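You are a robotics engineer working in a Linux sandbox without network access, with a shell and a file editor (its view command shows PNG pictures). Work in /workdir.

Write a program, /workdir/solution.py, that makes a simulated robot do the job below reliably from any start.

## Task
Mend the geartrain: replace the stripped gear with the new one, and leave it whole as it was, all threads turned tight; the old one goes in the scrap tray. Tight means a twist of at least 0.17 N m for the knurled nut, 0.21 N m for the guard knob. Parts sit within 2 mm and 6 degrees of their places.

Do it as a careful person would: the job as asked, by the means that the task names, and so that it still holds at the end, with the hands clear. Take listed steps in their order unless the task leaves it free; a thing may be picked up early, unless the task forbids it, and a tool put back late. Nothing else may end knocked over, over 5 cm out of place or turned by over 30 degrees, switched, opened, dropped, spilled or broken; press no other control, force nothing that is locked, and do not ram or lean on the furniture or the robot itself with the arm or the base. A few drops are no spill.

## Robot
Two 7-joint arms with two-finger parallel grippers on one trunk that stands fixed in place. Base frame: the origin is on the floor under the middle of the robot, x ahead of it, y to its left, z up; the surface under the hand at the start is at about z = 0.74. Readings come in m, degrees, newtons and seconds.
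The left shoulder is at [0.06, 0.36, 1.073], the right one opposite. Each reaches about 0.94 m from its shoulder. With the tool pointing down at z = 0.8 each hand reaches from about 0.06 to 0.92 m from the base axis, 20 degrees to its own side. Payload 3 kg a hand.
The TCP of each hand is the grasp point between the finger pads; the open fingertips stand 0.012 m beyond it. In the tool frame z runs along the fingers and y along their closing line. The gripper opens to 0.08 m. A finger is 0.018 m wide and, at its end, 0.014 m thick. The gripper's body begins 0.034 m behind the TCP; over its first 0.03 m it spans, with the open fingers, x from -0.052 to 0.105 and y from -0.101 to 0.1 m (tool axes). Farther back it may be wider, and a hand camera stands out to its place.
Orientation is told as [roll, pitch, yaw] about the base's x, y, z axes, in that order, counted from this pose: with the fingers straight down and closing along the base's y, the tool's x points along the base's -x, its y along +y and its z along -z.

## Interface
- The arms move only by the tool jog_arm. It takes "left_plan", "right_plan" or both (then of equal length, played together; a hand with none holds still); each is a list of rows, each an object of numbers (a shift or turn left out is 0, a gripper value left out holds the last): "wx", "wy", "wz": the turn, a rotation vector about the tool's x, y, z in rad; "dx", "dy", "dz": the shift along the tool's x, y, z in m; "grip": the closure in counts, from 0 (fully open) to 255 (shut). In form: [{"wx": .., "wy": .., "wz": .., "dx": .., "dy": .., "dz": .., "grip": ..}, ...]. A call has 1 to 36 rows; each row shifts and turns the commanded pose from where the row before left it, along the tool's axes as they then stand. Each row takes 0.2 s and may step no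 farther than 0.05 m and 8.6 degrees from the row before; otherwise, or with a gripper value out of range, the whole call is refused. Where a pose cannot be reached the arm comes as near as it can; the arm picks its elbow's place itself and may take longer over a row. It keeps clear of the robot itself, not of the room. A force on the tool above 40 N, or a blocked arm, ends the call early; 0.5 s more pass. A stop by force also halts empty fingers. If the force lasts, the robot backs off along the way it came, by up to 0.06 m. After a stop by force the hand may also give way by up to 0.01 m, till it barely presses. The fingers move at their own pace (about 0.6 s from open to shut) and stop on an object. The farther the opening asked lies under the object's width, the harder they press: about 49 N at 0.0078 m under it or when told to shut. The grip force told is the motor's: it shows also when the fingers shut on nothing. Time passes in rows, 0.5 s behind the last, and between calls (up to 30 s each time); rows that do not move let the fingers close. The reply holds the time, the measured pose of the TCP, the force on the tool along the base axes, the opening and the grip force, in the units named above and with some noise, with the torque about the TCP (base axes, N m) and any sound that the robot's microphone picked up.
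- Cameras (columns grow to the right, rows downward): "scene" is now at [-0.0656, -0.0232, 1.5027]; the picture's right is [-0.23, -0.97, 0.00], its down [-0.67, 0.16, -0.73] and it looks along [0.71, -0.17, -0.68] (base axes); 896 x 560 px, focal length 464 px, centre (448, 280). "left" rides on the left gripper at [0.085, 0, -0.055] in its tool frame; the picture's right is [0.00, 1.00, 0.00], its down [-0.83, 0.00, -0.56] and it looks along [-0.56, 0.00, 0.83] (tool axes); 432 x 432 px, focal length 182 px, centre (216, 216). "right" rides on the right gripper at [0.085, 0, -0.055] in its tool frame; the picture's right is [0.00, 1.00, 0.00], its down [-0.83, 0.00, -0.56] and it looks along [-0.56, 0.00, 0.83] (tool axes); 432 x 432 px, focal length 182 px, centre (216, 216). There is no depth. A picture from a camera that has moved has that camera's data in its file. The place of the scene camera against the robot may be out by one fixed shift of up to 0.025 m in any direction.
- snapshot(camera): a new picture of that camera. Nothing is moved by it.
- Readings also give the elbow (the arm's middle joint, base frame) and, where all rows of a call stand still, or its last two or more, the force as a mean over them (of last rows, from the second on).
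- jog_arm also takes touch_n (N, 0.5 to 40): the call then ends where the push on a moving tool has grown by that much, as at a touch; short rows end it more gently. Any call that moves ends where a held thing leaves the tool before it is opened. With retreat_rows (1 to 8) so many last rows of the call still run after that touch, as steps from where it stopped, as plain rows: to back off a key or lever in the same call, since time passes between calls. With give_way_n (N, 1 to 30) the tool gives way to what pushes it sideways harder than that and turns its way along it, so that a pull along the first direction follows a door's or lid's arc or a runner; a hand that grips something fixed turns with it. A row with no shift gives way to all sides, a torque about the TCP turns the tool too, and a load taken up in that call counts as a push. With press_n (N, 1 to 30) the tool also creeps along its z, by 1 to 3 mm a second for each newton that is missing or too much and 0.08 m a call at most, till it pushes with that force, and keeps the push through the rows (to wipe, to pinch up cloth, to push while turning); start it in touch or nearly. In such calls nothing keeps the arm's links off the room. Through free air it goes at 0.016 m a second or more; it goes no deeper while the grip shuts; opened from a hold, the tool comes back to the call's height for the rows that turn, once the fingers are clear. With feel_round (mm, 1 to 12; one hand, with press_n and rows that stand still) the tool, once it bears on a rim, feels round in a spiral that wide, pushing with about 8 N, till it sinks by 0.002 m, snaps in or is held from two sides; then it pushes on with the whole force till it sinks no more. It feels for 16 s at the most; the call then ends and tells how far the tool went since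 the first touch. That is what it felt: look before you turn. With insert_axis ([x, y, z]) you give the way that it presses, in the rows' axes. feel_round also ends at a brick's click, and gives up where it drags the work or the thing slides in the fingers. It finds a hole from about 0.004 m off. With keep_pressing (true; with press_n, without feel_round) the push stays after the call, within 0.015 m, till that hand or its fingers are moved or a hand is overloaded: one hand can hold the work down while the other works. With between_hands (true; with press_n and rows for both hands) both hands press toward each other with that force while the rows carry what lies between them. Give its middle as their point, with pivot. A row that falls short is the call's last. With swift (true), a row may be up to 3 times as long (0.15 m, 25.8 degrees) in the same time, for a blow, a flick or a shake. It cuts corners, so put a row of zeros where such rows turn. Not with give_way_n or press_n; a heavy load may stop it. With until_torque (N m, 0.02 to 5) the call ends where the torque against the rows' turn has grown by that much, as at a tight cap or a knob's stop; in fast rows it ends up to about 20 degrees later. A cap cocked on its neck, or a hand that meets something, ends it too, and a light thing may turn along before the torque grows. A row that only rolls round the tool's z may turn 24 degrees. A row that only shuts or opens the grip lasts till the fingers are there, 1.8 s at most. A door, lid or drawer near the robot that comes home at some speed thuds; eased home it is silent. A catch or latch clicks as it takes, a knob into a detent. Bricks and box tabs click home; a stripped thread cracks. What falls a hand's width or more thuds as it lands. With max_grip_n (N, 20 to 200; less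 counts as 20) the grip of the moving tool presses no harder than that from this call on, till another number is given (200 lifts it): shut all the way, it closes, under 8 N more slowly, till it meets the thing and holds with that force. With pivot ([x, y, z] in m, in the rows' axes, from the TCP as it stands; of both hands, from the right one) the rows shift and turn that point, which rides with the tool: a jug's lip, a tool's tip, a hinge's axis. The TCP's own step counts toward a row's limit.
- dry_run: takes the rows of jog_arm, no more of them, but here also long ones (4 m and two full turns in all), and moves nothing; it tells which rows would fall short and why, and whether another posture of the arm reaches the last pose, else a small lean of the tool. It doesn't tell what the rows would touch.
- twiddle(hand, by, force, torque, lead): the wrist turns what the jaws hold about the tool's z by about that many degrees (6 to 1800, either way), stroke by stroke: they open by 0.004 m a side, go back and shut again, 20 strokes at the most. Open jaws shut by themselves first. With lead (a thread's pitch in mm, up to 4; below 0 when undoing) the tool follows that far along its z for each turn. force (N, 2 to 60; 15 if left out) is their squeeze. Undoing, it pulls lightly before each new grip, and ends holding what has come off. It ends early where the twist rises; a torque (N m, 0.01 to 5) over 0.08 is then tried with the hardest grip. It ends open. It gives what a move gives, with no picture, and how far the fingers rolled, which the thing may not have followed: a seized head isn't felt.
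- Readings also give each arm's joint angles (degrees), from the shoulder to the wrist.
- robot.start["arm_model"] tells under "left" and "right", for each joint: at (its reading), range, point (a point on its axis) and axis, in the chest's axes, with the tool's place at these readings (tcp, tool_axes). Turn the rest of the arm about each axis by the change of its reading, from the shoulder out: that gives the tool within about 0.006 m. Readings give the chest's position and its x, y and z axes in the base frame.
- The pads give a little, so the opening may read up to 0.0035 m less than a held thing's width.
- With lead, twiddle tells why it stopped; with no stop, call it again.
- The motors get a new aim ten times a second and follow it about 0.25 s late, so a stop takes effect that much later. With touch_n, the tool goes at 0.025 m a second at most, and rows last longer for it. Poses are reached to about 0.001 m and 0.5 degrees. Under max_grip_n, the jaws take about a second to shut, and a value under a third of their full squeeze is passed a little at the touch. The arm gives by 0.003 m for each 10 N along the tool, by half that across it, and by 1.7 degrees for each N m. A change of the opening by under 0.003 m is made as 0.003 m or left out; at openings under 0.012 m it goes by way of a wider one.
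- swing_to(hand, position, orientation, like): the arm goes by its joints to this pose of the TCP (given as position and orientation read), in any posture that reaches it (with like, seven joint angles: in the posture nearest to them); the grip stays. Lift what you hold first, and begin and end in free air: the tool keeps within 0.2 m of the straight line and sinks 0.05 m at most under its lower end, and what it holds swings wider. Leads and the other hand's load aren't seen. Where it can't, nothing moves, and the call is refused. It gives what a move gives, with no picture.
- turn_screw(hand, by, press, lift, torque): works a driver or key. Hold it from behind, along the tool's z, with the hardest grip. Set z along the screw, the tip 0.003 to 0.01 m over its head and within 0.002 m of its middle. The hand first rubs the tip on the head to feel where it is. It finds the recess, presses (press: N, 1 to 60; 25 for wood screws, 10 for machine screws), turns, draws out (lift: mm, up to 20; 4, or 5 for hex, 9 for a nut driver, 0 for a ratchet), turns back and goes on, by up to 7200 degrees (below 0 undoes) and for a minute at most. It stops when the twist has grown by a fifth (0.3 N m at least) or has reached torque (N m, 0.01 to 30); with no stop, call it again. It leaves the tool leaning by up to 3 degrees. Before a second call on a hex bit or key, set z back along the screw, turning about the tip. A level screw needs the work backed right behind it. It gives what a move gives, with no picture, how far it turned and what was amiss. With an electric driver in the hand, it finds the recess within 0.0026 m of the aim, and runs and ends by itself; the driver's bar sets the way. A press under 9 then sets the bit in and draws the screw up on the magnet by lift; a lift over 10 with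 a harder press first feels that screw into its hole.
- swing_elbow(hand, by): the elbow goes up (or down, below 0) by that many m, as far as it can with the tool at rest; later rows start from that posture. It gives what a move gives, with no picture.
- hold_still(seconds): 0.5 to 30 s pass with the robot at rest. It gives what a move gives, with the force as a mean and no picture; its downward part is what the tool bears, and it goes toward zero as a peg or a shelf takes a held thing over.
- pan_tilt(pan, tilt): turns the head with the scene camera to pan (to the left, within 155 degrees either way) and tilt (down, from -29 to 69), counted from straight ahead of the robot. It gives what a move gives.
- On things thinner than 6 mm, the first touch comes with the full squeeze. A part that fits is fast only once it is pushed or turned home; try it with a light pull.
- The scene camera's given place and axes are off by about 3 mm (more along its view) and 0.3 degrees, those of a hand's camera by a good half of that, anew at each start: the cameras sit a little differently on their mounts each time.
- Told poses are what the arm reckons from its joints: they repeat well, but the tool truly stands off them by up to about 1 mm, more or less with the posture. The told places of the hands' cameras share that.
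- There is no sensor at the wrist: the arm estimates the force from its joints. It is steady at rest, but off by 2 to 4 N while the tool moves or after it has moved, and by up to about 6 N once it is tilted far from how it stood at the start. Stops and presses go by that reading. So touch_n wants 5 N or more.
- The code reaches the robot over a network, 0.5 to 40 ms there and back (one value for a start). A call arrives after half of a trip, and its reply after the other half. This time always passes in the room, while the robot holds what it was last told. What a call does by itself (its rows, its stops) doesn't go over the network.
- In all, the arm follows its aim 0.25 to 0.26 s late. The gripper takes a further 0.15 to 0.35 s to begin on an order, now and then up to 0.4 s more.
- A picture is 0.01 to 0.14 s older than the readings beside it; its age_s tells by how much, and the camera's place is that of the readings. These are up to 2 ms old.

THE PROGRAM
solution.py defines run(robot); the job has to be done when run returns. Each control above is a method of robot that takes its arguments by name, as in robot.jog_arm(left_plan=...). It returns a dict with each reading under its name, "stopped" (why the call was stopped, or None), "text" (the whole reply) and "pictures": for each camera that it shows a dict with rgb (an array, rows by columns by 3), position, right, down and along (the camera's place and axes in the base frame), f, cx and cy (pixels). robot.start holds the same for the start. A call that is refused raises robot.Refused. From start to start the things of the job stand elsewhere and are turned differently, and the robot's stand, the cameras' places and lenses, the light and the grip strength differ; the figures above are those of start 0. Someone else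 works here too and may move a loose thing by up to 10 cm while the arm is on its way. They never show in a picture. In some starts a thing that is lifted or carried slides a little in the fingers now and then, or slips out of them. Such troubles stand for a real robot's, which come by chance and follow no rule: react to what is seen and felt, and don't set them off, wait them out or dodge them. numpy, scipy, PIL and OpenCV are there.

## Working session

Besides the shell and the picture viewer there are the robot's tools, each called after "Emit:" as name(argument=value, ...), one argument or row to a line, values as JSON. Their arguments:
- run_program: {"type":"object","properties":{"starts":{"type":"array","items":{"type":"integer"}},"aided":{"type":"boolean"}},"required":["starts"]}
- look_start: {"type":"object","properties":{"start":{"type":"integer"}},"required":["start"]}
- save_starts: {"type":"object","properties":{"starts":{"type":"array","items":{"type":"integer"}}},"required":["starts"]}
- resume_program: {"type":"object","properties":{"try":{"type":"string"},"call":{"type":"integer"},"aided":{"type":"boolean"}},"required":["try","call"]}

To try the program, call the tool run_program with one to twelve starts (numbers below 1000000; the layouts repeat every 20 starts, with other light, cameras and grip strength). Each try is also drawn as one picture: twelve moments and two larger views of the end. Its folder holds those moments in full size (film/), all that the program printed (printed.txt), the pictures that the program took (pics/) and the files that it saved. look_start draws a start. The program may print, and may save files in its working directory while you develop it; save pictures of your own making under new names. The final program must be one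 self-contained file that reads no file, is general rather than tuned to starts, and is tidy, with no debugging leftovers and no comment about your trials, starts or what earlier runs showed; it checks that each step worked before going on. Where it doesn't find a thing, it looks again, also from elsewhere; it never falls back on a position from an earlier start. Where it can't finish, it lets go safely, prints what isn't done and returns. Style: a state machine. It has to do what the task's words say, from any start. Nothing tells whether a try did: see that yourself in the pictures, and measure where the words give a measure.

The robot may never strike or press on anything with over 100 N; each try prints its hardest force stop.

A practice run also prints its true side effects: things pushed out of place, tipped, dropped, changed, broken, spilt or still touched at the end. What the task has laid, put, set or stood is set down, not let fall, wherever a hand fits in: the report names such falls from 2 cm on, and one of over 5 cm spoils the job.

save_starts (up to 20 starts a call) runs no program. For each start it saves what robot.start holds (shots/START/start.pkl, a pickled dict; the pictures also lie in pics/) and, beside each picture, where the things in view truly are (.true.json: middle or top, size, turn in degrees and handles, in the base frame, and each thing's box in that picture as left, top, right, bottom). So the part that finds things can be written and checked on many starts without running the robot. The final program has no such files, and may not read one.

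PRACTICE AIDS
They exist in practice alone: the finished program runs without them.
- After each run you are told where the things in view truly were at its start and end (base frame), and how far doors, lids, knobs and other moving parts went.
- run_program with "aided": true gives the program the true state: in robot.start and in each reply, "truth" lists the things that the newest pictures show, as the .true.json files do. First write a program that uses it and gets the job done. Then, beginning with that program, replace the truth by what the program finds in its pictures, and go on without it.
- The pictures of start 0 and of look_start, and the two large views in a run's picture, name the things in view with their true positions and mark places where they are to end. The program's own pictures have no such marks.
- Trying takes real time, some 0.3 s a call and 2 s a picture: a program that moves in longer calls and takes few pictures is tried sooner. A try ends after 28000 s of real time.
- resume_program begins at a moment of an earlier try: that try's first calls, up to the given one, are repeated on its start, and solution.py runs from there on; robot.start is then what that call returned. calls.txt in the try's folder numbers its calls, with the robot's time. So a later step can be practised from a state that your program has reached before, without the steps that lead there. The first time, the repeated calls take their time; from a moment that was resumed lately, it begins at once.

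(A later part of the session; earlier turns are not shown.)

Emit:
run_program(
  starts=[0,1,2,3,4,5],
  aided=true,
)

```text
start 0: the program ran to its end; ended at 378 s after 67 calls; force stops 0; side effects: none; picture: runs/008_start0/film.png
truly, at the start (base frame, m): small gear middle [0.665, -0.176, 0.771], turned -90.0 degrees; thrust collar middle [0.665, -0.176, 0.786], turned -90.0 degrees; new gear middle [0.634, -0.514, 0.751], turned -119.0 degrees; thrust collar middle [0.665, -0.222, 0.786], turned -90.0 degrees; large gear middle [0.665, -0.276, 0.771], turned -90.0 degrees; thrust collar middle [0.665, -0.276, 0.786], turned -90.0 degrees; gear guard middle [0.665, -0.23, 0.828], turned -90.0 degrees; knurled nut middle [0.665, -0.176, 0.797], turned -90.0 degrees; knurled nut middle [0.665, -0.222, 0.797], turned -90.0 degrees; knurled nut middle [0.665, -0.276, 0.797], turned -90.0 degrees; guard knob middle [0.665, -0.134, 0.829], turned -90.0 degrees; guard knob middle [0.665, -0.326, 0.829], turned -90.0 degrees; stripped gear middle [0.665, -0.222, 0.771], turned -90.0 degrees; scrap tray top [0.67, 0.03, 0.744], turned -90.0 degrees; gear leaflet middle [0.874, -0.005, 0.873], turned -95.0 degrees; scrap tray middle [0.67, 0.03, 0.754], turned -90.0 degrees
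truly, at the end (base frame, m): small gear middle [0.665, -0.176, 0.771], turned -90.0 degrees; thrust collar middle [0.665, -0.176, 0.786], turned -90.0 degrees; new gear middle [0.634, -0.514, 0.751], turned -119.0 degrees; thrust collar middle [0.665, -0.222, 0.786], turned -90.0 degrees; large gear middle [0.665, -0.276, 0.771], turned -90.0 degrees; thrust collar middle [0.665, -0.276, 0.786], turned -90.0 degrees; gear guard middle [0.665, -0.23, 0.828], turned -90.0 degrees; knurled nut middle [0.665, -0.176, 0.797], turned -90.0 degrees; knurled nut middle [0.665, -0.222, 0.797], turned -90.0 degrees; knurled nut middle [0.665, -0.276, 0.797], turned -90.0 degrees; guard knob middle [0.665, -0.134, 0.829], turned -90.0 degrees; guard knob middle [0.665, -0.326, 0.829], turned -86.0 degrees; stripped gear middle [0.665, -0.222, 0.771], turned -90.0 degrees; scrap tray top [0.67, 0.03, 0.744], turned -90.0 degrees; pump leaflet middle [0.916, -0.45, 0.873], turned 90.0 degrees; scrap tray middle [0.67, 0.03, 0.754], turned -90.0 degrees
the amount asked; the commanded pose is now the measured one 
      TRUE b guard knob [0.665, -0.326, 0.835] 82.0 0 [0.825, 0.844]
stroke2 t 109.2 p [0.6652, -0.3262, 0.8394] e [0.2, -0.1, -0.0] o [0.1, -0.2, -59.9] F [0.0, -4.0, -1.3] Tz 0.05 w 0.0288 g 48.9 J37 -3.1 61.5  
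stroke3 t 116.7 p [0.665, -0.3264, 0.8389] e [-0.0, -0.3, 0.2] o [-0.1, -0.1, -60.2] F [-1.5, -3.7, 3.3] Tz 0.02 w 0.0288 g 48.9 J37 -4.1 61.4  
stroke4 t 121.8 p [0.6647, -0.3256, 0.8386] e [0.0, 0.0, 0.0] o [-0.1, 0.3, 125.3] F [3.0, -1.7, -1.1] Tz 0.11 w 0.0288 g 48.8 J37 29.1 -105.1 stopped in row 4 (right hand): the torque grew by the amount asked; the commanded pose is now the measured one 
      TRUE b guard knob [0.665, -0.326, 0.833] 26.0 0 [0.824, 0.843]
stroke5 t 128.4 p [0.6652, -0.3258, 0.8382] e [0.5, -0.2, 0.3] o [-0.2, 0.2, 54.2] F [0.5, -1.1, 3.4] Tz -0.13 w 0.0288 g 48.7 J37 77.9 -9.4  
stroke6 t 134.7 p [0.6649, -0.3263, 0.8368] e [0.2, -0.7, -0.4] o [-0.1, 0.1, 54.4] F [0.5, -0.6, -0.7] Tz 0.01 w 0.0288 g 48.5 J37 77.9 -9.6  
stroke7 t 139.3 p [0.665, -0.3261, 0.8367] e [0.0, 0.0, 0.0] o [0.5, -0.1, -117.6] F [0.2, 0.1, -1.6] Tz -0.05 w 0.0288 g 49.2 J37 80.8 -196.9 stopped in row 3 (right hand): the torque grew by the amount asked; the commanded pose is now the measured one 
      TRUE b guard knob [0.665, -0.326, 0.832] -18.0 0 [0.823, 0.842]
twiddle 0.3 t 187.2 p [0.6645, -0.3262, 0.8339] e [0.0, 0.0, 0.0] o [-0.8, -0.3, 3.9] F [0.1, -0.3, -1.4] Tz -0.05 w 0.0453 g 0.0 J37 26.3 15.7  ['fingers rolled: 720.0', 'strokes: 5']
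      TRUE b guard knob [0.665, -0.326, 0.83] -17.0 0 [0.82, 0.839]
twiddle 0.5 t 237.2 p [0.6652, -0.3262, 0.834] e [0.0, 0.0, 0.0] o [-0.5, 0.4, 39.2] F [1.3, -1.0, -0.8] Tz -0.1 w 0.0456 g 0.1 J37 10.1 -29.3 the twist at the wrist rose to the torque asked for ['fingers rolled: 324.0', 'strokes: 6']
      TRUE b guard knob [0.665, -0.326, 0.829] -83.0 0 [0.82, 0.839]
twiddle 0.8 t 292.2 p [0.6648, -0.3263, 0.8356] e [0.0, 0.0, 0.0] o [-1.3, 0.7, 38.4] F [0.7, -0.9, -2.1] Tz -0.04 w 0.0453 g 0.0 J37 4.8 -30.2  ['fingers rolled: 720.0', 'strokes: 6']
      TRUE b guard knob [0.665, -0.326, 0.829] -84.0 0 [0.82, 0.839]
twiddle 1.2 t 378.0 p [0.6647, -0.3263, 0.8363] e [0.0, 0.0, 0.0] o [-0.1, 0.0, 2.0] F [2.6, -0.5, -0.6] Tz -0.02 w 0.045 g 0.2 J37 -1.3 0.5 it turns too hard, or the strokes slip, at about 0.77 N m ['fingers rolled: 544.0', 'strokes: 10']
      TRUE b guard knob [0.665, -0.326, 0.829] -86.0 0 [0.82, 0.839]
wall 1798199404.772219

start 1: the program ran to its end; ended at 355 s after 66 calls; force stops 0; side effects: none; picture: runs/008_start1/film.png
truly, at the start (base frame, m): small gear middle [0.615, 0.024, 0.771], turned -90.0 degrees; thrust collar middle [0.615, 0.024, 0.786], turned -90.0 degrees; new gear middle [0.619, -0.242, 0.751], turned -174.0 degrees; thrust collar middle [0.615, -0.022, 0.786], turned -90.0 degrees; large gear middle [0.615, -0.076, 0.771], turned -90.0 degrees; thrust collar middle [0.615, -0.076, 0.786], turned -90.0 degrees; gear guard middle [0.615, -0.03, 0.828], turned -90.0 degrees; knurled nut middle [0.615, 0.024, 0.797], turned -90.0 degrees; knurled nut middle [0.615, -0.022, 0.797], turned -90.0 degrees; knurled nut middle [0.615, -0.076, 0.797], turned -90.0 degrees; guard knob middle [0.615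, 0.066, 0.829], turned -90.0 degrees; guard knob middle [0.615, -0.126, 0.829], turned -90.0 degrees; stripped gear middle [0.615, -0.022, 0.771], turned -90.0 degrees; scrap tray top [0.62, 0.23, 0.744], turned -90.0 degrees; scrap tray middle [0.62, 0.23, 0.754], turned -90.0 degrees; gear leaflet middle [0.815, 0.288, 0.873], turned -94.0 degrees
truly, at the end (base frame, m): small gear middle [0.615, 0.024, 0.771], turned -90.0 degrees; new gear middle [0.619, -0.242, 0.751], turned -174.0 degrees; thrust collar middle [0.615, -0.022, 0.786], turned -90.0 degrees; large gear middle [0.615, -0.076, 0.771], turned -90.0 degrees; thrust collar middle [0.615, -0.076, 0.786], turned -90.0 degrees; gear guard middle [0.615, -0.03, 0.828], turned -90.0 degrees; knurled nut middle [0.615, 0.024, 0.797], turned -90.0 degrees; knurled nut middle [0.615, -0.022, 0.797], turned -90.0 degrees; knurled nut middle [0.615, -0.076, 0.797], turned -90.0 degrees; guard knob middle [0.615, 0.066, 0.829], turned -90.0 degrees; guard knob middle [0.615, -0.126, 0.829], turned -115.0 degrees; stripped gear middle [0.615, -0.022, 0.771], turned -90.0 degrees; scrap tray top [0.62, 0.23, 0.744], turned -90.0 degrees; pump leaflet middle [0.866, -0.25, 0.873], turned 90.0 degrees; scrap tray middle [0.62, 0.23, 0.754], turned -90.0 degrees
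 Tz 0.1 w 0.0289 g 47.1 J37 34.6 -98.2 stopped in row 2 (right hand): the torque grew by the amount asked; the commanded pose is now the measured one 
      TRUE b guard knob [0.615, -0.126, 0.836] 120.0 0 [0.827, 0.846]
stroke1 t 110.1 p [0.6155, -0.1269, 0.8408] e [1.8, -2.4, 0.4] o [-0.2, -0.2, 74.3] F [2.2, -4.1, -0.5] Tz 0.1 w 0.0287 g 46.7 J37 76.7 -10.0  
stroke2 t 116.8 p [0.6157, -0.1265, 0.8397] e [2.0, -2.0, -0.0] o [0.0, -0.1, 74.2] F [3.9, 0.4, -0.4] Tz 0.02 w 0.0287 g 47.2 J37 77.1 -9.8  
stroke3 t 122.6 p [0.6156, -0.1265, 0.8388] e [1.9, -2.0, -0.2] o [-0.1, -0.2, 74.3] F [1.9, 0.0, -1.9] Tz 0.02 w 0.0287 g 47.0 J37 77.3 -9.9  
stroke4 t 128.1 p [0.6154, -0.1263, 0.8382] e [0.0, 0.0, 0.0] o [-0.1, 0.1, -167.3] F [1.5, 0.5, -0.7] Tz 0.05 w 0.0287 g 47.0 J37 79.5 -127.8 stopped in row 7 (right hand): the torque grew by the amount asked; the commanded pose is now the measured one 
      TRUE b guard knob [0.615, -0.126, 0.834] 162.0 0 [0.825, 0.844]
stroke5 t 133.0 p [0.6157, -0.1263, 0.8378] e [0.3, -0.0, 0.3] o [0.0, -0.1, 73.9] F [-0.7, -0.5, -1.0] Tz 0.05 w 0.0285 g 46.9 J37 79.4 -9.1  
stroke6 t 139.9 p [0.6157, -0.1262, 0.8373] e [0.3, 0.1, 0.5] o [-0.1, -0.2, 73.6] F [-1.2, 2.3, 3.4] Tz -0.05 w 0.0289 g 47.3 J37 79.3 -8.8  
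stroke7 t 145.9 p [0.6158, -0.1258, 0.8353] e [0.4, 0.5, -0.8] o [0.0, -0.2, 73.7] F [0.8, 4.2, -0.6] Tz 0.18 w 0.0287 g 47.0 J37 79.3 -8.8  
twiddle 0.3 t 196.0 p [0.6152, -0.1247, 0.833] e [0.0, 0.0, 0.0] o [-0.2, -0.8, 23.9] F [0.8, 1.5, -0.5] Tz -0.02 w 0.045 g 0.1 J37 31.3 18.0  ['fingers rolled: 720.0', 'strokes: 5']
      TRUE b guard knob [0.615, -0.126, 0.829] -76.0 0 [0.82, 0.839]
twiddle 0.5 t 259.4 p [0.6146, -0.1272, 0.8331] e [0.0, 0.0, 0.0] o [-0.9, -0.6, 23.4] F [0.1, -0.2, -0.7] Tz 0.02 w 0.0682 g 0.0 J37 7.1 4.9  ['fingers rolled: 720.0', 'strokes: 6']
      TRUE b guard knob [0.615, -0.126, 0.829] -103.0 0 [0.82, 0.839]
twiddle 0.8 t 315.1 p [0.6144, -0.1257, 0.8353] e [0.0, 0.0, 0.0] o [-1.2, -0.5, 22.8] F [-0.1, 1.3, -1.3] Tz -0.05 w 0.0456 g 0.1 J37 5.1 4.9  ['fingers rolled: 720.0', 'strokes: 6']
      TRUE b guard knob [0.615, -0.126, 0.829] -109.0 0 [0.82, 0.839]
twiddle 1.2 t 355.1 p [0.6148, -0.1257, 0.8344] e [0.0, 0.0, 0.0] o [0.1, -1.2, -28.1] F [-1.9, 0.4, -0.5] Tz -0.05 w 0.046 g 0.1 J37 -4.6 49.6 it turns too hard, or the strokes slip, at about 0.82 N m ['fingers rolled: 160.0', 'strokes: 5']
      TRUE b guard knob [0.615, -0.126, 0.829] -115.0 0 [0.82, 0.839]
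wall 1798199407.690325

start 2: the program ran to its end; ended at 194 s after 97 calls; force stops 0; side effects: gear guard is still touched; gear knob2 is still touched; picture: runs/008_start2/film.png
truly, at the start (base frame, m): small gear middle [0.715, -0.126, 0.771], turned -90.0 degrees; thrust collar middle [0.715, -0.126, 0.786], turned -90.0 degrees; new gear middle [0.57, -0.159, 0.751], turned 38.0 degrees; thrust collar middle [0.715, -0.172, 0.786], turned -90.0 degrees; large gear middle [0.715, -0.226, 0.771], turned -90.0 degrees; thrust collar middle [0.715, -0.226, 0.786], turned -90.0 degrees; gear guard middle [0.715, -0.18, 0.828], turned -90.0 degrees; knurled nut middle [0.715, -0.126, 0.797], turned -90.0 degrees; knurled nut middle [0.715, -0.172, 0.797], turned -90.0 degrees; knurled nut middle [0.715, -0.226, 0.797], turned -90.0 degrees; guard knob middle [0.715, -0.084, 0.829], turned -90.0 degrees; guard knob middle [0.715, -0.276, 0.829], turned -90.0 degrees; stripped gear middle [0.715, -0.172, 0.771], turned -90.0 degrees; scrap tray top [0.72, 0.08, 0.744], turned -90.0 degrees; scrap tray middle [0.72, 0.08, 0.754], turned -90.0 degrees
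truly, at the end (base frame, m): small gear middle [0.715, -0.126, 0.771], turned -90.0 degrees; thrust collar middle [0.715, -0.126, 0.786], turned -90.0 degrees; new gear middle [0.57, -0.159, 0.751], turned 38.0 degrees; thrust collar middle [0.715, -0.172, 0.786], turned -90.0 degrees; large gear middle [0.715, -0.226, 0.771], turned -90.0 degrees; thrust collar middle [0.715, -0.226, 0.786], turned -90.0 degrees; gear guard middle [0.715, -0.18, 0.828], turned -90.0 degrees; knurled nut middle [0.715, -0.126, 0.797], turned -90.0 degrees; knurled nut middle [0.715, -0.172, 0.797], turned -90.0 degrees; knurled nut middle [0.715, -0.226, 0.797], turned -90.0 degrees; guard knob middle [0.715, -0.084, 0.829], turned -90.0 degrees; guard knob middle [0.715, -0.276, 0.829], turned -158.0 degrees; stripped gear middle [0.715, -0.172, 0.771], turned -90.0 degrees; scrap tray top [0.72, 0.08, 0.744], turned -90.0 degrees; pump leaflet middle [0.966, -0.4, 0.873], turned 90.0 degrees; scrap tray middle [0.72, 0.08, 0.754], turned -90.0 degrees
-117.6] F [1.8, -1.3, 0.3] Tz 0.05 w 0.0285 g 46.2 J37 79.3 -197.6  
      TRUE b guard knob [0.715, -0.276, 0.829] -145.0 0 [0.82, 0.839]
  +4 t 180.1 p [0.7146, -0.2768, 0.8325] e [-0.5, -0.8, 0.1] o [0.0, -0.1, -121.7] F [2.1, -0.2, 0.5] Tz 0.31 w 0.0285 g 45.9 J37 79.1 -193.5  
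      TRUE b guard knob [0.715, -0.276, 0.829] -149.0 0 [0.82, 0.839]
  +4 t 181.5 p [0.7146, -0.2767, 0.8325] e [-0.5, -0.7, 0.1] o [0.0, -0.1, -125.8] F [1.5, 0.5, 0.2] Tz 0.35 w 0.0285 g 46.0 J37 78.8 -189.4  
      TRUE b guard knob [0.715, -0.276, 0.829] -151.0 0 [0.82, 0.839]
  +4 t 182.9 p [0.7146, -0.2767, 0.8325] e [-0.5, -0.7, 0.1] o [0.0, -0.1, -129.7] F [-0.5, -1.2, 1.1] Tz 0.14 w 0.0285 g 46.0 J37 78.6 -185.6  
      TRUE b guard knob [0.715, -0.276, 0.829] -152.0 0 [0.82, 0.839]
  +4 t 184.3 p [0.7146, -0.2766, 0.8325] e [-0.5, -0.6, 0.1] o [0.0, -0.1, -133.8] F [2.2, 1.1, 0.4] Tz 0.03 w 0.0285 g 46.3 J37 78.3 -181.5  
      TRUE b guard knob [0.715, -0.276, 0.829] -152.0 0 [0.82, 0.839]
  +4 t 185.7 p [0.7145, -0.2766, 0.8324] e [-0.6, -0.6, 0.0] o [0.0, -0.1, -137.9] F [4.8, 1.9, -3.2] Tz 0.25 w 0.0285 g 46.5 J37 78.0 -177.5  
      TRUE b guard knob [0.715, -0.276, 0.829] -152.0 0 [0.82, 0.839]
  +4 t 187.2 p [0.7146, -0.2765, 0.8324] e [-0.5, -0.5, 0.0] o [0.0, 0.0, -141.4] F [2.0, 0.4, 0.7] Tz 0.33 w 0.0285 g 46.0 J37 78.6 -173.9  
      TRUE b guard knob [0.715, -0.276, 0.829] -153.0 0 [0.82, 0.839]
  +4 t 188.6 p [0.7146, -0.2765, 0.8324] e [-0.5, -0.5, 0.0] o [0.0, 0.0, -145.4] F [1.7, -0.1, 0.6] Tz 0.62 w 0.0289 g 46.5 J37 78.3 -169.9  
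      TRUE b guard knob [0.715, -0.276, 0.829] -154.0 0 [0.82, 0.839]
  +4 t 190.0 p [0.7148, -0.276, 0.8324] e [-0.3, 0.0, 0.0] o [0.0, 0.0, -149.3] F [1.5, 0.0, 1.4] Tz 0.69 w 0.0289 g 46.6 J37 78.0 -166.0  
      TRUE b guard knob [0.715, -0.276, 0.829] -156.0 0 [0.82, 0.839]
  +4 t 191.4 p [0.7147, -0.276, 0.8324] e [-0.4, 0.0, 0.0] o [0.0, 0.0, -153.5] F [-0.2, 0.1, 0.5] Tz 0.48 w 0.0289 g 45.7 J37 77.8 -161.9  
      TRUE b guard knob [0.715, -0.276, 0.829] -157.0 0 [0.82, 0.839]
  +4 t 192.9 p [0.7147, -0.276, 0.8324] e [-0.4, 0.0, 0.0] o [0.1, 0.0, -157.7] F [0.0, -0.4, 1.8] Tz 0.5 w 0.0289 g 46.0 J37 78.2 -157.6  
      TRUE b guard knob [0.715, -0.276, 0.829] -158.0 0 [0.82, 0.839]
  +4 t 194.3 p [0.7146, -0.276, 0.8324] e [-0.5, 0.0, 0.0] o [0.0, 0.0, -161.8] F [-2.5, -1.1, 1.6] Tz 0.37 w 0.0289 g 46.0 J37 77.9 -153.6  
      TRUE b guard knob [0.715, -0.276, 0.829] -158.0 0 [0.82, 0.839]
wall 1798199192.7877061

start 3: the program ran to its end; ended at 191 s after 94 calls; force stops 0; side effects: gear knob2 is still touched; picture: runs/008_start3/film.png
truly, at the start (base frame, m): small gear middle [0.665, -0.026, 0.771], turned -90.0 degrees; thrust collar middle [0.665, -0.026, 0.786], turned -90.0 degrees; new gear middle [0.581, -0.298, 0.751], turned 25.0 degrees; thrust collar middle [0.665, -0.072, 0.786], turned -90.0 degrees; large gear middle [0.665, -0.126, 0.771], turned -90.0 degrees; thrust collar middle [0.665, -0.126, 0.786], turned -90.0 degrees; gear guard middle [0.665, -0.08, 0.828], turned -90.0 degrees; knurled nut middle [0.665, -0.026, 0.797], turned -90.0 degrees; knurled nut middle [0.665, -0.072, 0.797], turned -90.0 degrees; knurled nut middle [0.665, -0.126, 0.797], turned -90.0 degrees; guard knob middle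 [0.665, 0.016, 0.829], turned -90.0 degrees; guard knob middle [0.665, -0.176, 0.829], turned -90.0 degrees; stripped gear middle [0.665, -0.072, 0.771], turned -90.0 degrees; scrap tray top [0.708, 0.102, 0.744], turned -179.0 degrees; scrap tray middle [0.708, 0.102, 0.754], turned -179.0 degrees; gear leaflet middle [0.934, 0.157, 0.873], turned -94.0 degrees
truly, at the end (base frame, m): small gear middle [0.665, -0.026, 0.771], turned -90.0 degrees; thrust collar middle [0.665, -0.026, 0.786], turned -90.0 degrees; new gear middle [0.581, -0.298, 0.751], turned 25.0 degrees; thrust collar middle [0.665, -0.072, 0.786], turned -90.0 degrees; large gear middle [0.665, -0.126, 0.771], turned -90.0 degrees; thrust collar middle [0.665, -0.126, 0.786], turned -90.0 degrees; gear guard middle [0.665, -0.08, 0.828], turned -90.0 degrees; knurled nut middle [0.665, -0.026, 0.797], turned -90.0 degrees; knurled nut middle [0.665, -0.072, 0.797], turned -90.0 degrees; knurled nut middle [0.665, -0.126, 0.797], turned -90.0 degrees; guard knob middle [0.665, 0.016, 0.829], turned -90.0 degrees; guard knob middle [0.665, -0.176, 0.829], turned -112.0 degrees; stripped gear middle [0.665, -0.072, 0.771], turned -90.0 degrees; scrap tray top [0.708, 0.102, 0.744], turned -179.0 degrees; pump leaflet middle [0.916, -0.3, 0.873], turned 90.0 degrees; scrap tray middle [0.708, 0.102, 0.754], turned -179.0 degrees
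-0.1768, 0.833] e [-0.5, 0.4, -0.1] o [-0.1, 0.0, 48.6] F [1.1, 3.7, 0.2] Tz 0.45 w 0.0286 g 37.6 J37 76.7 7.8  
      TRUE b guard knob [0.665, -0.176, 0.829] -100.0 0 [0.82, 0.839]
  +4 t 176.1 p [0.6639, -0.1769, 0.8328] e [-1.0, 0.3, -0.3] o [0.0, 0.0, 44.6] F [-2.0, 0.0, 3.5] Tz 0.46 w 0.0286 g 37.1 J37 77.1 11.9  
      TRUE b guard knob [0.665, -0.176, 0.829] -103.0 0 [0.82, 0.839]
  +4 t 177.6 p [0.6638, -0.1768, 0.8328] e [-1.1, 0.4, -0.3] o [0.1, 0.0, 40.7] F [-1.1, 0.1, 0.8] Tz 0.35 w 0.0286 g 37.0 J37 76.8 15.7  
      TRUE b guard knob [0.665, -0.176, 0.829] -106.0 0 [0.82, 0.839]
  +4 t 179.0 p [0.6637, -0.1768, 0.8328] e [-1.2, 0.4, -0.3] o [0.2, 0.1, 36.8] F [-4.2, 0.9, 0.6] Tz 0.51 w 0.0289 g 37.3 J37 76.6 19.4  
      TRUE b guard knob [0.665, -0.176, 0.829] -108.0 0 [0.82, 0.839]
  +4 t 180.5 p [0.6636, -0.1767, 0.8328] e [-1.3, 0.5, -0.3] o [0.3, 0.0, 33.0] F [0.1, 3.1, 1.8] Tz 0.68 w 0.0289 g 36.8 J37 76.3 23.2  
      TRUE b guard knob [0.665, -0.176, 0.829] -110.0 0 [0.82, 0.839]
  +4 t 182.0 p [0.6634, -0.1767, 0.8327] e [-1.5, 0.5, -0.4] o [0.0, -0.1, 28.7] F [-0.6, 2.2, 2.2] Tz 0.33 w 0.0289 g 37.1 J37 76.6 27.8  
      TRUE b guard knob [0.665, -0.176, 0.829] -111.0 0 [0.82, 0.839]
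  +4 t 183.5 p [0.6635, -0.1766, 0.8327] e [-1.4, 0.6, -0.4] o [0.1, -0.1, 24.6] F [0.1, 1.9, 1.2] Tz 0.29 w 0.0291 g 37.1 J37 76.3 31.8  
      TRUE b guard knob [0.665, -0.176, 0.829] -111.0 0 [0.82, 0.839]
  +4 t 184.9 p [0.6633, -0.1765, 0.8327] e [-1.6, 0.7, -0.4] o [0.1, 0.1, 20.4] F [0.1, 2.1, -0.5] Tz 0.33 w 0.0291 g 36.7 J37 76.0 35.9  
      TRUE b guard knob [0.665, -0.176, 0.829] -112.0 0 [0.82, 0.839]
  +4 t 186.4 p [0.6633, -0.1764, 0.8327] e [-1.6, 0.8, -0.4] o [0.3, 0.1, 16.3] F [-2.0, 3.1, 0.0] Tz 0.08 w 0.0289 g 37.2 J37 75.8 39.8  
      TRUE b guard knob [0.665, -0.176, 0.829] -112.0 0 [0.82, 0.839]
  +4 t 187.9 p [0.6635, -0.1762, 0.8327] e [-1.4, 1.0, -0.4] o [0.4, 0.1, 12.6] F [0.2, 3.0, 2.1] Tz 0.21 w 0.0286 g 37.6 J37 75.5 43.4  
      TRUE b guard knob [0.665, -0.176, 0.829] -112.0 0 [0.82, 0.839]
  +4 t 189.4 p [0.6636, -0.1761, 0.8327] e [-1.3, 1.1, -0.4] o [0.3, 0.0, 8.4] F [-1.4, 3.6, 0.3] Tz 0.57 w 0.0286 g 36.7 J37 75.7 47.8  
      TRUE b guard knob [0.665, -0.176, 0.829] -112.0 0 [0.82, 0.839]
  +4 t 190.9 p [0.6638, -0.176, 0.8327] e [-1.1, 1.2, -0.4] o [0.0, 0.1, 4.7] F [-1.2, 2.5, 0.9] Tz 0.2 w 0.0286 g 37.6 J37 75.4 51.5  
      TRUE b guard knob [0.665, -0.176, 0.829] -112.0 0 [0.82, 0.839]
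wall 1798199164.737347

start 4: the program ran to its end; ended at 188 s after 93 calls; force stops 0; side effects: gear knob2 is still touched; picture: runs/008_start4/film.png
truly, at the start (base frame, m): small gear middle [0.715, -0.126, 0.771], turned -90.0 degrees; thrust collar middle [0.715, -0.126, 0.786], turned -90.0 degrees; new gear middle [0.767, -0.401, 0.751], turned 152.0 degrees; thrust collar middle [0.715, -0.172, 0.786], turned -90.0 degrees; large gear middle [0.715, -0.226, 0.771], turned -90.0 degrees; thrust collar middle [0.715, -0.226, 0.786], turned -90.0 degrees; gear guard middle [0.715, -0.18, 0.828], turned -90.0 degrees; knurled nut middle [0.715, -0.126, 0.797], turned -90.0 degrees; knurled nut middle [0.715, -0.172, 0.797], turned -90.0 degrees; knurled nut middle [0.715, -0.226, 0.797], turned -90.0 degrees; guard knob middle [0.715, -0.084, 0.829], turned -90.0 degrees; guard knob middle [0.715, -0.276, 0.829], turned -90.0 degrees; stripped gear middle [0.715, -0.172, 0.771], turned -90.0 degrees; scrap tray top [0.72, 0.08, 0.744], turned -90.0 degrees; scrap tray middle [0.72, 0.08, 0.754], turned -90.0 degrees; gear leaflet middle [0.977, 0.073, 0.873], turned -73.0 degrees
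truly, at the end (base frame, m): small gear middle [0.715, -0.126, 0.771], turned -90.0 degrees; thrust collar middle [0.715, -0.126, 0.786], turned -90.0 degrees; new gear middle [0.767, -0.401, 0.751], turned 152.0 degrees; thrust collar middle [0.715, -0.172, 0.786], turned -90.0 degrees; large gear middle [0.715, -0.226, 0.771], turned -90.0 degrees; thrust collar middle [0.715, -0.226, 0.786], turned -90.0 degrees; gear guard middle [0.715, -0.18, 0.828], turned -90.0 degrees; knurled nut middle [0.715, -0.126, 0.797], turned -90.0 degrees; knurled nut middle [0.715, -0.172, 0.797], turned -90.0 degrees; knurled nut middle [0.715, -0.226, 0.797], turned -90.0 degrees; guard knob middle [0.715, -0.084, 0.829], turned -90.0 degrees; guard knob middle [0.715, -0.276, 0.829], turned -148.0 degrees; stripped gear middle [0.715, -0.172, 0.771], turned -90.0 degrees; scrap tray top [0.72, 0.08, 0.744], turned -90.0 degrees; pump leaflet middle [0.966, -0.4, 0.873], turned 90.0 degrees; scrap tray middle [0.72, 0.08, 0.754], turned -90.0 degrees
31] e [1.3, -0.9, -0.4] o [-0.1, -0.3, 48.9] F [4.0, -1.4, 2.1] Tz 0.34 w 0.0288 g 43.7 J37 14.4 -33.5  
      TRUE b guard knob [0.715, -0.276, 0.829] -142.0 0 [0.82, 0.839]
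  +4 t 173.3 p [0.7161, -0.2752, 0.8331] e [1.5, -0.8, -0.4] o [-0.2, -0.4, 45.0] F [5.7, -3.3, 2.5] Tz 0.34 w 0.029 g 44.1 J37 13.6 -29.9  
      TRUE b guard knob [0.715, -0.276, 0.829] -144.0 0 [0.82, 0.839]
  +4 t 174.7 p [0.7161, -0.2754, 0.8331] e [1.5, -1.0, -0.4] o [0.0, -0.3, 40.9] F [6.0, -1.8, 1.2] Tz 0.15 w 0.029 g 43.3 J37 12.9 -26.3  
      TRUE b guard knob [0.715, -0.276, 0.829] -146.0 0 [0.82, 0.839]
  +4 t 176.2 p [0.7163, -0.2755, 0.8333] e [1.7, -1.1, -0.2] o [0.0, -0.5, 36.9] F [9.5, -4.5, 1.0] Tz -0.02 w 0.0292 g 43.6 J37 12.2 -22.8  
      TRUE b guard knob [0.715, -0.276, 0.829] -147.0 0 [0.82, 0.839]
  +4 t 177.6 p [0.716, -0.2758, 0.8332] e [1.4, -1.4, -0.3] o [0.1, -0.3, 32.6] F [5.8, -4.3, 1.8] Tz 0.07 w 0.0292 g 44.1 J37 11.3 -19.1  
      TRUE b guard knob [0.715, -0.276, 0.829] -147.0 0 [0.82, 0.839]
  +4 t 179.0 p [0.716, -0.2759, 0.8332] e [1.4, -1.5, -0.3] o [0.0, -0.6, 28.4] F [6.9, -3.9, 0.6] Tz 0.3 w 0.029 g 43.8 J37 10.5 -15.3  
      TRUE b guard knob [0.715, -0.276, 0.829] -147.0 0 [0.82, 0.839]
  +4 t 180.4 p [0.7161, -0.276, 0.8332] e [1.5, -1.6, -0.3] o [-0.1, -0.5, 24.4] F [3.3, -4.5, 2.3] Tz 0.21 w 0.0288 g 44.5 J37 9.7 -11.6  
      TRUE b guard knob [0.715, -0.276, 0.829] -147.0 0 [0.82, 0.839]
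  +4 t 181.8 p [0.7157, -0.276, 0.8332] e [1.1, -1.6, -0.3] o [-0.2, -0.3, 20.9] F [3.2, -2.6, 2.3] Tz -0.03 w 0.0286 g 44.2 J37 8.9 -8.2  
      TRUE b guard knob [0.715, -0.276, 0.829] -147.0 0 [0.82, 0.839]
  +4 t 183.2 p [0.7157, -0.2761, 0.8329] e [1.1, -1.7, -0.6] o [-0.1, 0.0, 16.9] F [4.3, -2.3, 1.2] Tz 0.58 w 0.0286 g 43.5 J37 8.1 -4.8  
      TRUE b guard knob [0.715, -0.276, 0.829] -148.0 0 [0.82, 0.839]
  +4 t 184.7 p [0.7154, -0.2762, 0.8327] e [0.8, -1.8, -0.8] o [0.0, -0.4, 12.8] F [4.5, -6.3, 2.1] Tz 0.18 w 0.0284 g 44.1 J37 7.4 -1.3  
      TRUE b guard knob [0.715, -0.276, 0.829] -148.0 0 [0.82, 0.839]
  +4 t 186.1 p [0.715, -0.2763, 0.8324] e [0.4, -1.9, -1.1] o [0.0, -0.2, 8.4] F [0.9, -6.2, 1.8] Tz 0.13 w 0.0286 g 43.5 J37 6.6 2.6  
      TRUE b guard knob [0.715, -0.276, 0.829] -148.0 0 [0.82, 0.839]
  +4 t 187.5 p [0.7148, -0.2763, 0.8324] e [0.2, -1.9, -1.1] o [0.0, -0.2, 4.5] F [1.7, -5.9, 2.1] Tz 0.3 w 0.0284 g 44.1 J37 5.8 6.1  
      TRUE b guard knob [0.715, -0.276, 0.829] -148.0 0 [0.82, 0.839]
wall 1798199187.0941916

start 5: the program ran to its end; ended at 173 s after 94 calls; force stops 0; side effects: gear knob2 is still touched; picture: runs/008_start5/film.png
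truly, at the start (base frame, m): small gear middle [0.715, -0.126, 0.771], turned -90.0 degrees; thrust collar middle [0.715, -0.126, 0.786], turned -90.0 degrees; new gear middle [0.735, -0.359, 0.751], turned -161.0 degrees; large gear middle [0.715, -0.226, 0.771], turned -90.0 degrees; gear guard middle [0.715, -0.18, 0.828], turned -90.0 degrees; knurled nut middle [0.715, -0.126, 0.797], turned -90.0 degrees; knurled nut middle [0.715, -0.172, 0.797], turned -90.0 degrees; knurled nut middle [0.715, -0.226, 0.797], turned -90.0 degrees; guard knob middle [0.715, -0.084, 0.829], turned -90.0 degrees; guard knob middle [0.715, -0.276, 0.829], turned -90.0 degrees; stripped gear middle [0.715, -0.172, 0.771], turned -90.0 degrees; scrap tray top [0.72, 0.08, 0.744], turned -90.0 degrees
truly, at the end (base frame, m): small gear middle [0.715, -0.126, 0.771], turned -90.0 degrees; thrust collar middle [0.715, -0.126, 0.786], turned -90.0 degrees; new gear middle [0.735, -0.359, 0.751], turned -161.0 degrees; thrust collar middle [0.715, -0.172, 0.786], turned -90.0 degrees; large gear middle [0.715, -0.226, 0.771], turned -90.0 degrees; thrust collar middle [0.715, -0.226, 0.786], turned -90.0 degrees; gear guard middle [0.715, -0.18, 0.828], turned -90.0 degrees; knurled nut middle [0.715, -0.126, 0.797], turned -90.0 degrees; knurled nut middle [0.715, -0.172, 0.797], turned -90.0 degrees; knurled nut middle [0.715, -0.226, 0.797], turned -90.0 degrees; guard knob middle [0.715, -0.084, 0.829], turned -90.0 degrees; guard knob middle [0.715, -0.276, 0.83], turned 151.0 degrees; stripped gear middle [0.715, -0.172, 0.771], turned -90.0 degrees; scrap tray top [0.72, 0.08, 0.744], turned -90.0 degrees; pump leaflet middle [0.966, -0.4, 0.873], turned 90.0 degrees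; scrap tray middle [0.72, 0.08, 0.754], turned -90.0 degrees
4, 0.8343] e [-0.3, 0.1, -0.3] o [-0.1, 0.4, 48.1] F [-0.4, 1.7, -0.1] Tz -0.05 w 0.0287 g 39.0 J37 11.1 -34.2  
      TRUE b guard knob [0.715, -0.276, 0.83] -165.0 0 [0.821, 0.84]
  +4 t 158.4 p [0.7144, -0.2774, 0.8343] e [-0.4, 0.1, -0.3] o [-0.1, 0.4, 44.3] F [-3.7, 2.8, -0.1] Tz -0.11 w 0.0287 g 38.4 J37 10.4 -30.9  
      TRUE b guard knob [0.715, -0.276, 0.83] -169.0 0 [0.821, 0.84]
  +4 t 159.8 p [0.7144, -0.2773, 0.8343] e [-0.4, 0.2, -0.3] o [-0.1, 0.4, 40.2] F [-3.7, 1.0, -0.9] Tz -0.06 w 0.0287 g 39.1 J37 9.6 -27.2  
      TRUE b guard knob [0.715, -0.276, 0.83] -173.0 0 [0.821, 0.84]
  +4 t 161.2 p [0.7144, -0.2773, 0.8343] e [-0.4, 0.2, -0.3] o [-0.1, 0.4, 36.0] F [-6.1, -0.2, 0.8] Tz -0.02 w 0.0287 g 39.1 J37 8.8 -23.5  
      TRUE b guard knob [0.715, -0.276, 0.83] -177.0 0 [0.821, 0.84]
  +4 t 162.6 p [0.7143, -0.2773, 0.8343] e [-0.5, 0.2, -0.3] o [-0.1, 0.3, 32.4] F [-2.9, 2.1, -0.4] Tz 0.01 w 0.0287 g 39.2 J37 8.1 -20.2  
      TRUE b guard knob [0.715, -0.276, 0.83] 180.0 0 [0.821, 0.84]
  +4 t 164.0 p [0.7143, -0.2772, 0.8342] e [-0.5, 0.3, -0.4] o [-0.2, 0.3, 27.9] F [-4.5, 0.7, -0.3] Tz -0.1 w 0.0287 g 39.0 J37 7.3 -16.2  
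      TRUE b guard knob [0.715, -0.276, 0.83] 175.0 0 [0.821, 0.84]
  +4 t 165.4 p [0.7143, -0.2772, 0.8342] e [-0.5, 0.3, -0.4] o [-0.3, 0.2, 24.2] F [-4.0, 2.0, -1.8] Tz -0.05 w 0.0287 g 39.2 J37 6.6 -12.9  
      TRUE b guard knob [0.715, -0.276, 0.83] 171.0 0 [0.821, 0.84]
  +4 t 166.9 p [0.7143, -0.2771, 0.8342] e [-0.5, 0.4, -0.4] o [-0.2, 0.4, 20.3] F [-4.4, 2.0, 0.2] Tz 0.02 w 0.0287 g 38.8 J37 5.8 -9.4  
      TRUE b guard knob [0.715, -0.276, 0.83] 168.0 0 [0.821, 0.84]
  +4 t 168.3 p [0.7143, -0.277, 0.8342] e [-0.5, 0.5, -0.4] o [-0.3, 0.3, 16.1] F [-6.7, 1.9, -0.7] Tz 0.0 w 0.0287 g 38.9 J37 5.0 -5.6  
      TRUE b guard knob [0.715, -0.276, 0.83] 163.0 0 [0.821, 0.84]
  +4 t 169.7 p [0.7142, -0.2767, 0.8341] e [-0.6, 0.8, -0.5] o [-0.3, 0.2, 12.1] F [-4.8, 2.8, -0.7] Tz 0.09 w 0.0287 g 38.8 J37 4.3 -2.0  
      TRUE b guard knob [0.715, -0.276, 0.83] 159.0 0 [0.821, 0.84]
  +4 t 171.1 p [0.7143, -0.2766, 0.8341] e [-0.5, 0.9, -0.5] o [-0.2, 0.3, 8.4] F [-4.7, 1.5, 0.5] Tz -0.08 w 0.0287 g 39.2 J37 3.6 1.2  
      TRUE b guard knob [0.715, -0.276, 0.83] 156.0 0 [0.821, 0.84]
  +4 t 172.6 p [0.7143, -0.2766, 0.8341] e [-0.5, 0.9, -0.5] o [-0.2, 0.3, 4.1] F [-4.1, 0.7, 0.8] Tz -0.1 w 0.0287 g 38.8 J37 2.8 5.1  
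      TRUE b guard knob [0.715, -0.276, 0.83] 151.0 0 [0.821, 0.84]
wall 1798199175.7189894
```

```bash
cd /workdir; for i in 0 1 2 3 4 5; do echo "== $i"; head -1 runs/008_start$i/printed.txt; sed -n 2,12p runs/008_start$i/printed.txt | sed -e 's/ o \[[^]]*\]//; s/ g [0-9.]* J37 [-0-9.]* [-0-9.]*//; s/guard knob//' | cut -c1-330; done; grep -c "torque grew" runs/008*/printed.txt
```

```text
== 0
wall 1798198845.6252224
off after 10 t 79.2 p [0.6653, -0.3263, 0.8608] e [0.3, -0.3, 0.8] F [0.9, -0.8, -1.2] Tz -0.06 w 0.0288  
      TRUE over  [0.665, -0.326, 0.845] -48.0 0 [0.836, 0.855]
touch t 83.3 p [0.6649, -0.3261, 0.8453] e [0.0, 0.0, 0.0] F [0.4, -0.9, -2.2] Tz -0.05 w 0.0288 stopped in row 11 (right hand): the force on the tool changed by as much as was asked; the commanded pose now lies on the row's line, as far along as the tool got 
      TRUE on  [0.665, -0.326, 0.837] -48.0 0 [0.827, 0.846]
turn t 86.4 p [0.6653, -0.3263, 0.8447] e [0.0, 0.0, 0.0] F [-1.8, -0.6, 5.6] Tz 0.12 w 0.0288  
      TRUE turned  [0.665, -0.326, 0.836] 111.0 0 [0.827, 0.846]
pull t 87.6 p [0.6653, -0.3263, 0.8447] e [-0.0, -0.0, -3.0] F [0.2, -0.4, -0.7] Tz 0.14 w 0.0288  
back t 91.9 p [0.665, -0.3253, 0.8425] e [0.0, 0.7, 0.0] F [-0.6, 0.0, -1.3] Tz 0.01 w 0.0397  
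      TRUE b  [0.665, -0.326, 0.836] 112.0 0 [0.827, 0.846]
stroke0 t 94.9 p [0.6653, -0.3265, 0.841] e [0.3, -0.5, -0.8] F [4.2, -0.5, -1.6] Tz 0.03 w 0.0288  
stroke1 t 102.5 p [0.665, -0.3261, 0.8401] e [0.0, 0.0, 0.0] F [1.0, 0.4, -2.4] Tz 0.01 w 0.0288 stopped in row 11 (right hand): the torque grew by the amount asked; the commanded pose is now the measured one 
== 1
wall 1798198845.9589748
off after 10 t 74.2 p [0.6148, -0.1258, 0.8593] e [-0.2, 0.2, -0.7] F [0.0, 0.9, -1.7] Tz -0.03 w 0.0289  
      TRUE over  [0.617, -0.126, 0.845] -81.0 0 [0.835, 0.854]
feel t 93.9 p [0.6151, -0.1259, 0.8456] e [0.0, 0.0, 0.0] F [5.5, 2.8, 3.3] Tz 0.05 w 0.0289  ['the right tool went since the first touch: [-0.0001, -0.0001, -0.0002]']
      TRUE on  [0.615, -0.126, 0.837] -78.0 0 [0.827, 0.846]
turn t 96.5 p [0.6148, -0.1254, 0.8447] e [0.0, 0.0, 0.0] F [4.1, 2.1, 5.8] Tz 0.15 w 0.0289  
      TRUE turned  [0.615, -0.126, 0.836] 119.0 0 [0.827, 0.846]
pull t 97.8 p [0.6148, -0.1254, 0.8447] e [0.0, -0.0, -3.0] F [6.1, 2.9, 1.1] Tz 0.21 w 0.0289  
back t 102.0 p [0.612, -0.1265, 0.8411] e [-3.0, -0.5, 0.0] F [-0.4, 0.3, -0.5] Tz -0.05 w 0.0399  
      TRUE b  [0.615, -0.126, 0.836] 119.0 0 [0.827, 0.846]
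stroke0 t 103.4 p [0.6137, -0.1245, 0.8411] e [0.0, 0.0, 0.0] F [2.6, 1.6, -0.9] Tz 0.1 w 0.0289 stopped in row 2 (right hand): the torque grew by the amount asked; the commanded pose is now the measured one 
      TRUE b  [0.615, -0.126, 0.836] 120.0 0 [0.827, 0.846]
== 2
wall 1798198845.847846
off after 10 t 76.8 p [0.7144, -0.2767, 0.8606] e [-0.6, -0.7, 0.6] F [0.9, -0.3, -0.4] Tz 0.03 w 0.0289  
      TRUE over  [0.715, -0.274, 0.844] -121.0 0 [0.835, 0.854]
feel t 89.1 p [0.7158, -0.2743, 0.8459] e [0.0, 0.0, 0.0] F [0.3, -1.8, 2.8] Tz -0.01 w 0.0289 stopped in row 2 (right hand): it sank and bears again, or is held from two sides; the commanded pose is now the measured one ['the right tool went since the first touch: [-0.0002, 0.0004, -0.0014]']
      TRUE on  [0.715, -0.276, 0.837] -123.0 0 [0.827, 0.846]
turn t 91.3 p [0.716, -0.2772, 0.8452] e [0.0, 0.0, 0.0] F [-5.2, -6.8, 7.1] Tz 0.07 w 0.0289  
      TRUE turned  [0.715, -0.276, 0.837] 111.0 0 [0.827, 0.846]
pull t 92.5 p [0.716, -0.2772, 0.8452] e [-0.0, -0.0, -3.0] F [-2.1, -6.1, 1.8] Tz 0.11 w 0.0289  
back t 96.5 p [0.7146, -0.2734, 0.8429] e [-0.4, 2.6, 0.0] F [1.0, 0.6, 0.3] Tz -0.03 w 0.0396  
      TRUE b  [0.715, -0.276, 0.837] 110.0 0 [0.827, 0.846]
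stroke0 t 101.0 p [0.7158, -0.2773, 0.8415] e [0.8, -1.3, -0.7] F [0.8, -8.6, -0.3] Tz 0.05 w 0.0289  
stroke1 t 107.7 p [0.7157, -0.2768, 0.8412] e [0.7, -0.8, -0.3] F [0.7, -7.0, 0.9] Tz 0.06 w 0.0289  
== 3
wall 1798198845.4319868
off after 10 t 80.0 p [0.6646, -0.1763, 0.8601] e [-0.4, -0.3, 0.1] F [1.9, -1.4, -0.8] Tz 0.08 w 0.0289  
      TRUE over  [0.664, -0.175, 0.844] -70.0 0 [0.834, 0.853]
touch t 84.0 p [0.6643, -0.175, 0.8483] e [0.0, 0.0, 0.0] F [0.5, -0.8, 0.8] Tz 0.13 w 0.0289 stopped in row 7 (right hand): the force on the tool changed by as much as was asked; the commanded pose now lies on the row's line, as far along as the tool got 
      TRUE on  [0.665, -0.176, 0.838] -70.0 2 [0.828, 0.848]
turn t 86.8 p [0.6656, -0.1769, 0.8467] e [0.0, 0.0, 0.0] F [5.9, -2.2, 4.5] Tz 0.06 w 0.0286  
      TRUE turned  [0.665, -0.176, 0.836] 110.0 0 [0.827, 0.846]
pull t 88.1 p [0.6655, -0.177, 0.8468] e [-0.1, -0.1, -2.9] F [4.4, -2.9, -1.7] Tz 0.06 w 0.0289  
back t 92.5 p [0.6632, -0.1746, 0.8437] e [-1.8, 1.4, 0.0] F [4.3, -2.5, -0.5] Tz -0.01 w 0.0398  
      TRUE b  [0.665, -0.176, 0.836] 110.0 0 [0.827, 0.846]
stroke0 t 97.4 p [0.6658, -0.1776, 0.8428] e [0.8, -1.6, -0.2] F [8.4, -7.7, 0.9] Tz 0.12 w 0.0289  
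stroke1 t 104.1 p [0.6665, -0.1784, 0.8419] e [1.5, -2.4, -0.4] F [8.4, -4.9, 2.1] Tz 0.16 w 0.0291  
== 4
wall 1798198884.6671076
off after 10 t 75.1 p [0.7149, -0.2763, 0.8607] e [-0.1, -0.3, 0.7] F [0.0, -1.8, 1.9] Tz -0.08 w 0.0286  
      TRUE over  [0.717, -0.274, 0.844] -106.0 0 [0.835, 0.854]
feel t 84.5 p [0.7152, -0.2755, 0.8462] e [0.0, 0.0, 0.0] F [-0.2, 0.3, 1.7] Tz -0.13 w 0.0286 stopped in row 2 (right hand): it sank and bears again, or is held from two sides; the commanded pose is now the measured one ['the right tool went since the first touch: [-0.0028, -0.0011, -0.0019]']
      TRUE on  [0.715, -0.276, 0.837] -109.0 0 [0.827, 0.846]
turn t 86.8 p [0.7153, -0.2771, 0.8456] e [0.0, 0.0, 0.0] F [2.1, -4.9, 3.9] Tz -0.06 w 0.0286  
      TRUE turned  [0.715, -0.276, 0.836] 109.0 0 [0.827, 0.846]
pull t 88.0 p [0.7153, -0.2771, 0.8456] e [0.0, -0.0, -3.0] F [3.8, -5.7, -1.0] Tz -0.1 w 0.0286  
back t 92.1 p [0.7143, -0.2742, 0.8438] e [-0.7, 1.8, 0.0] F [0.1, -0.5, 2.4] Tz -0.14 w 0.0396  
      TRUE b  [0.715, -0.276, 0.836] 109.0 0 [0.827, 0.846]
stroke0 t 95.3 p [0.7156, -0.2774, 0.8427] e [0.6, -1.4, -0.4] F [5.1, -6.9, 3.4] Tz -0.01 w 0.0286  
stroke1 t 103.9 p [0.7155, -0.2773, 0.8426] e [0.5, -1.3, 0.2] F [1.0, -6.9, 5.5] Tz -0.17 w 0.029  
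== 5
wall 1798198883.309862
off after 10 t 75.9 p [0.715, -0.2761, 0.8605] e [-0.0, -0.1, 0.5] F [-1.2, 1.6, -2.1] Tz -0.32 w 0.0287  
      TRUE over  [0.715, -0.276, 0.845] -54.0 0 [0.836, 0.855]
press t 78.9 p [0.7151, -0.2768, 0.8452] e [0.0, 0.0, 0.0] F [-5.1, 0.2, 8.1] Tz 0.2 w 0.0287  
      TRUE on  [0.715, -0.276, 0.837] -54.0 0 [0.827, 0.846]
pull t 80.3 p [0.7151, -0.2768, 0.8452] e [-0.0, -0.0, -3.0] F [-2.7, 0.8, 2.7] Tz 0.21 w 0.0287  
      TRUE on  [0.715, -0.276, 0.837] -54.0 0 [0.827, 0.846]
turn t 83.3 p [0.7151, -0.2766, 0.8449] e [0.0, 0.0, 0.0] F [-2.9, 0.9, 7.3] Tz 0.14 w 0.0287  
      TRUE turned  [0.715, -0.276, 0.836] 111.0 0 [0.827, 0.846]
pull t 84.5 p [0.7151, -0.2766, 0.8449] e [-0.0, -0.0, -3.0] F [0.7, 1.8, -0.2] Tz 0.16 w 0.0287  
back t 88.8 p [0.7147, -0.2753, 0.8426] e [-0.3, 0.7, 0.0] F [-1.4, 2.1, -1.7] Tz -0.03 w 0.0397  
      TRUE b  [0.715, -0.276, 0.836] 111.0 0 [0.827, 0.846]
runs/008_start0/printed.txt:3
runs/008_start1/printed.txt:2
runs/008_start2/printed.txt:2
runs/008_start3/printed.txt:2
runs/008_start4/printed.txt:1
runs/008_start5/printed.txt:3
```

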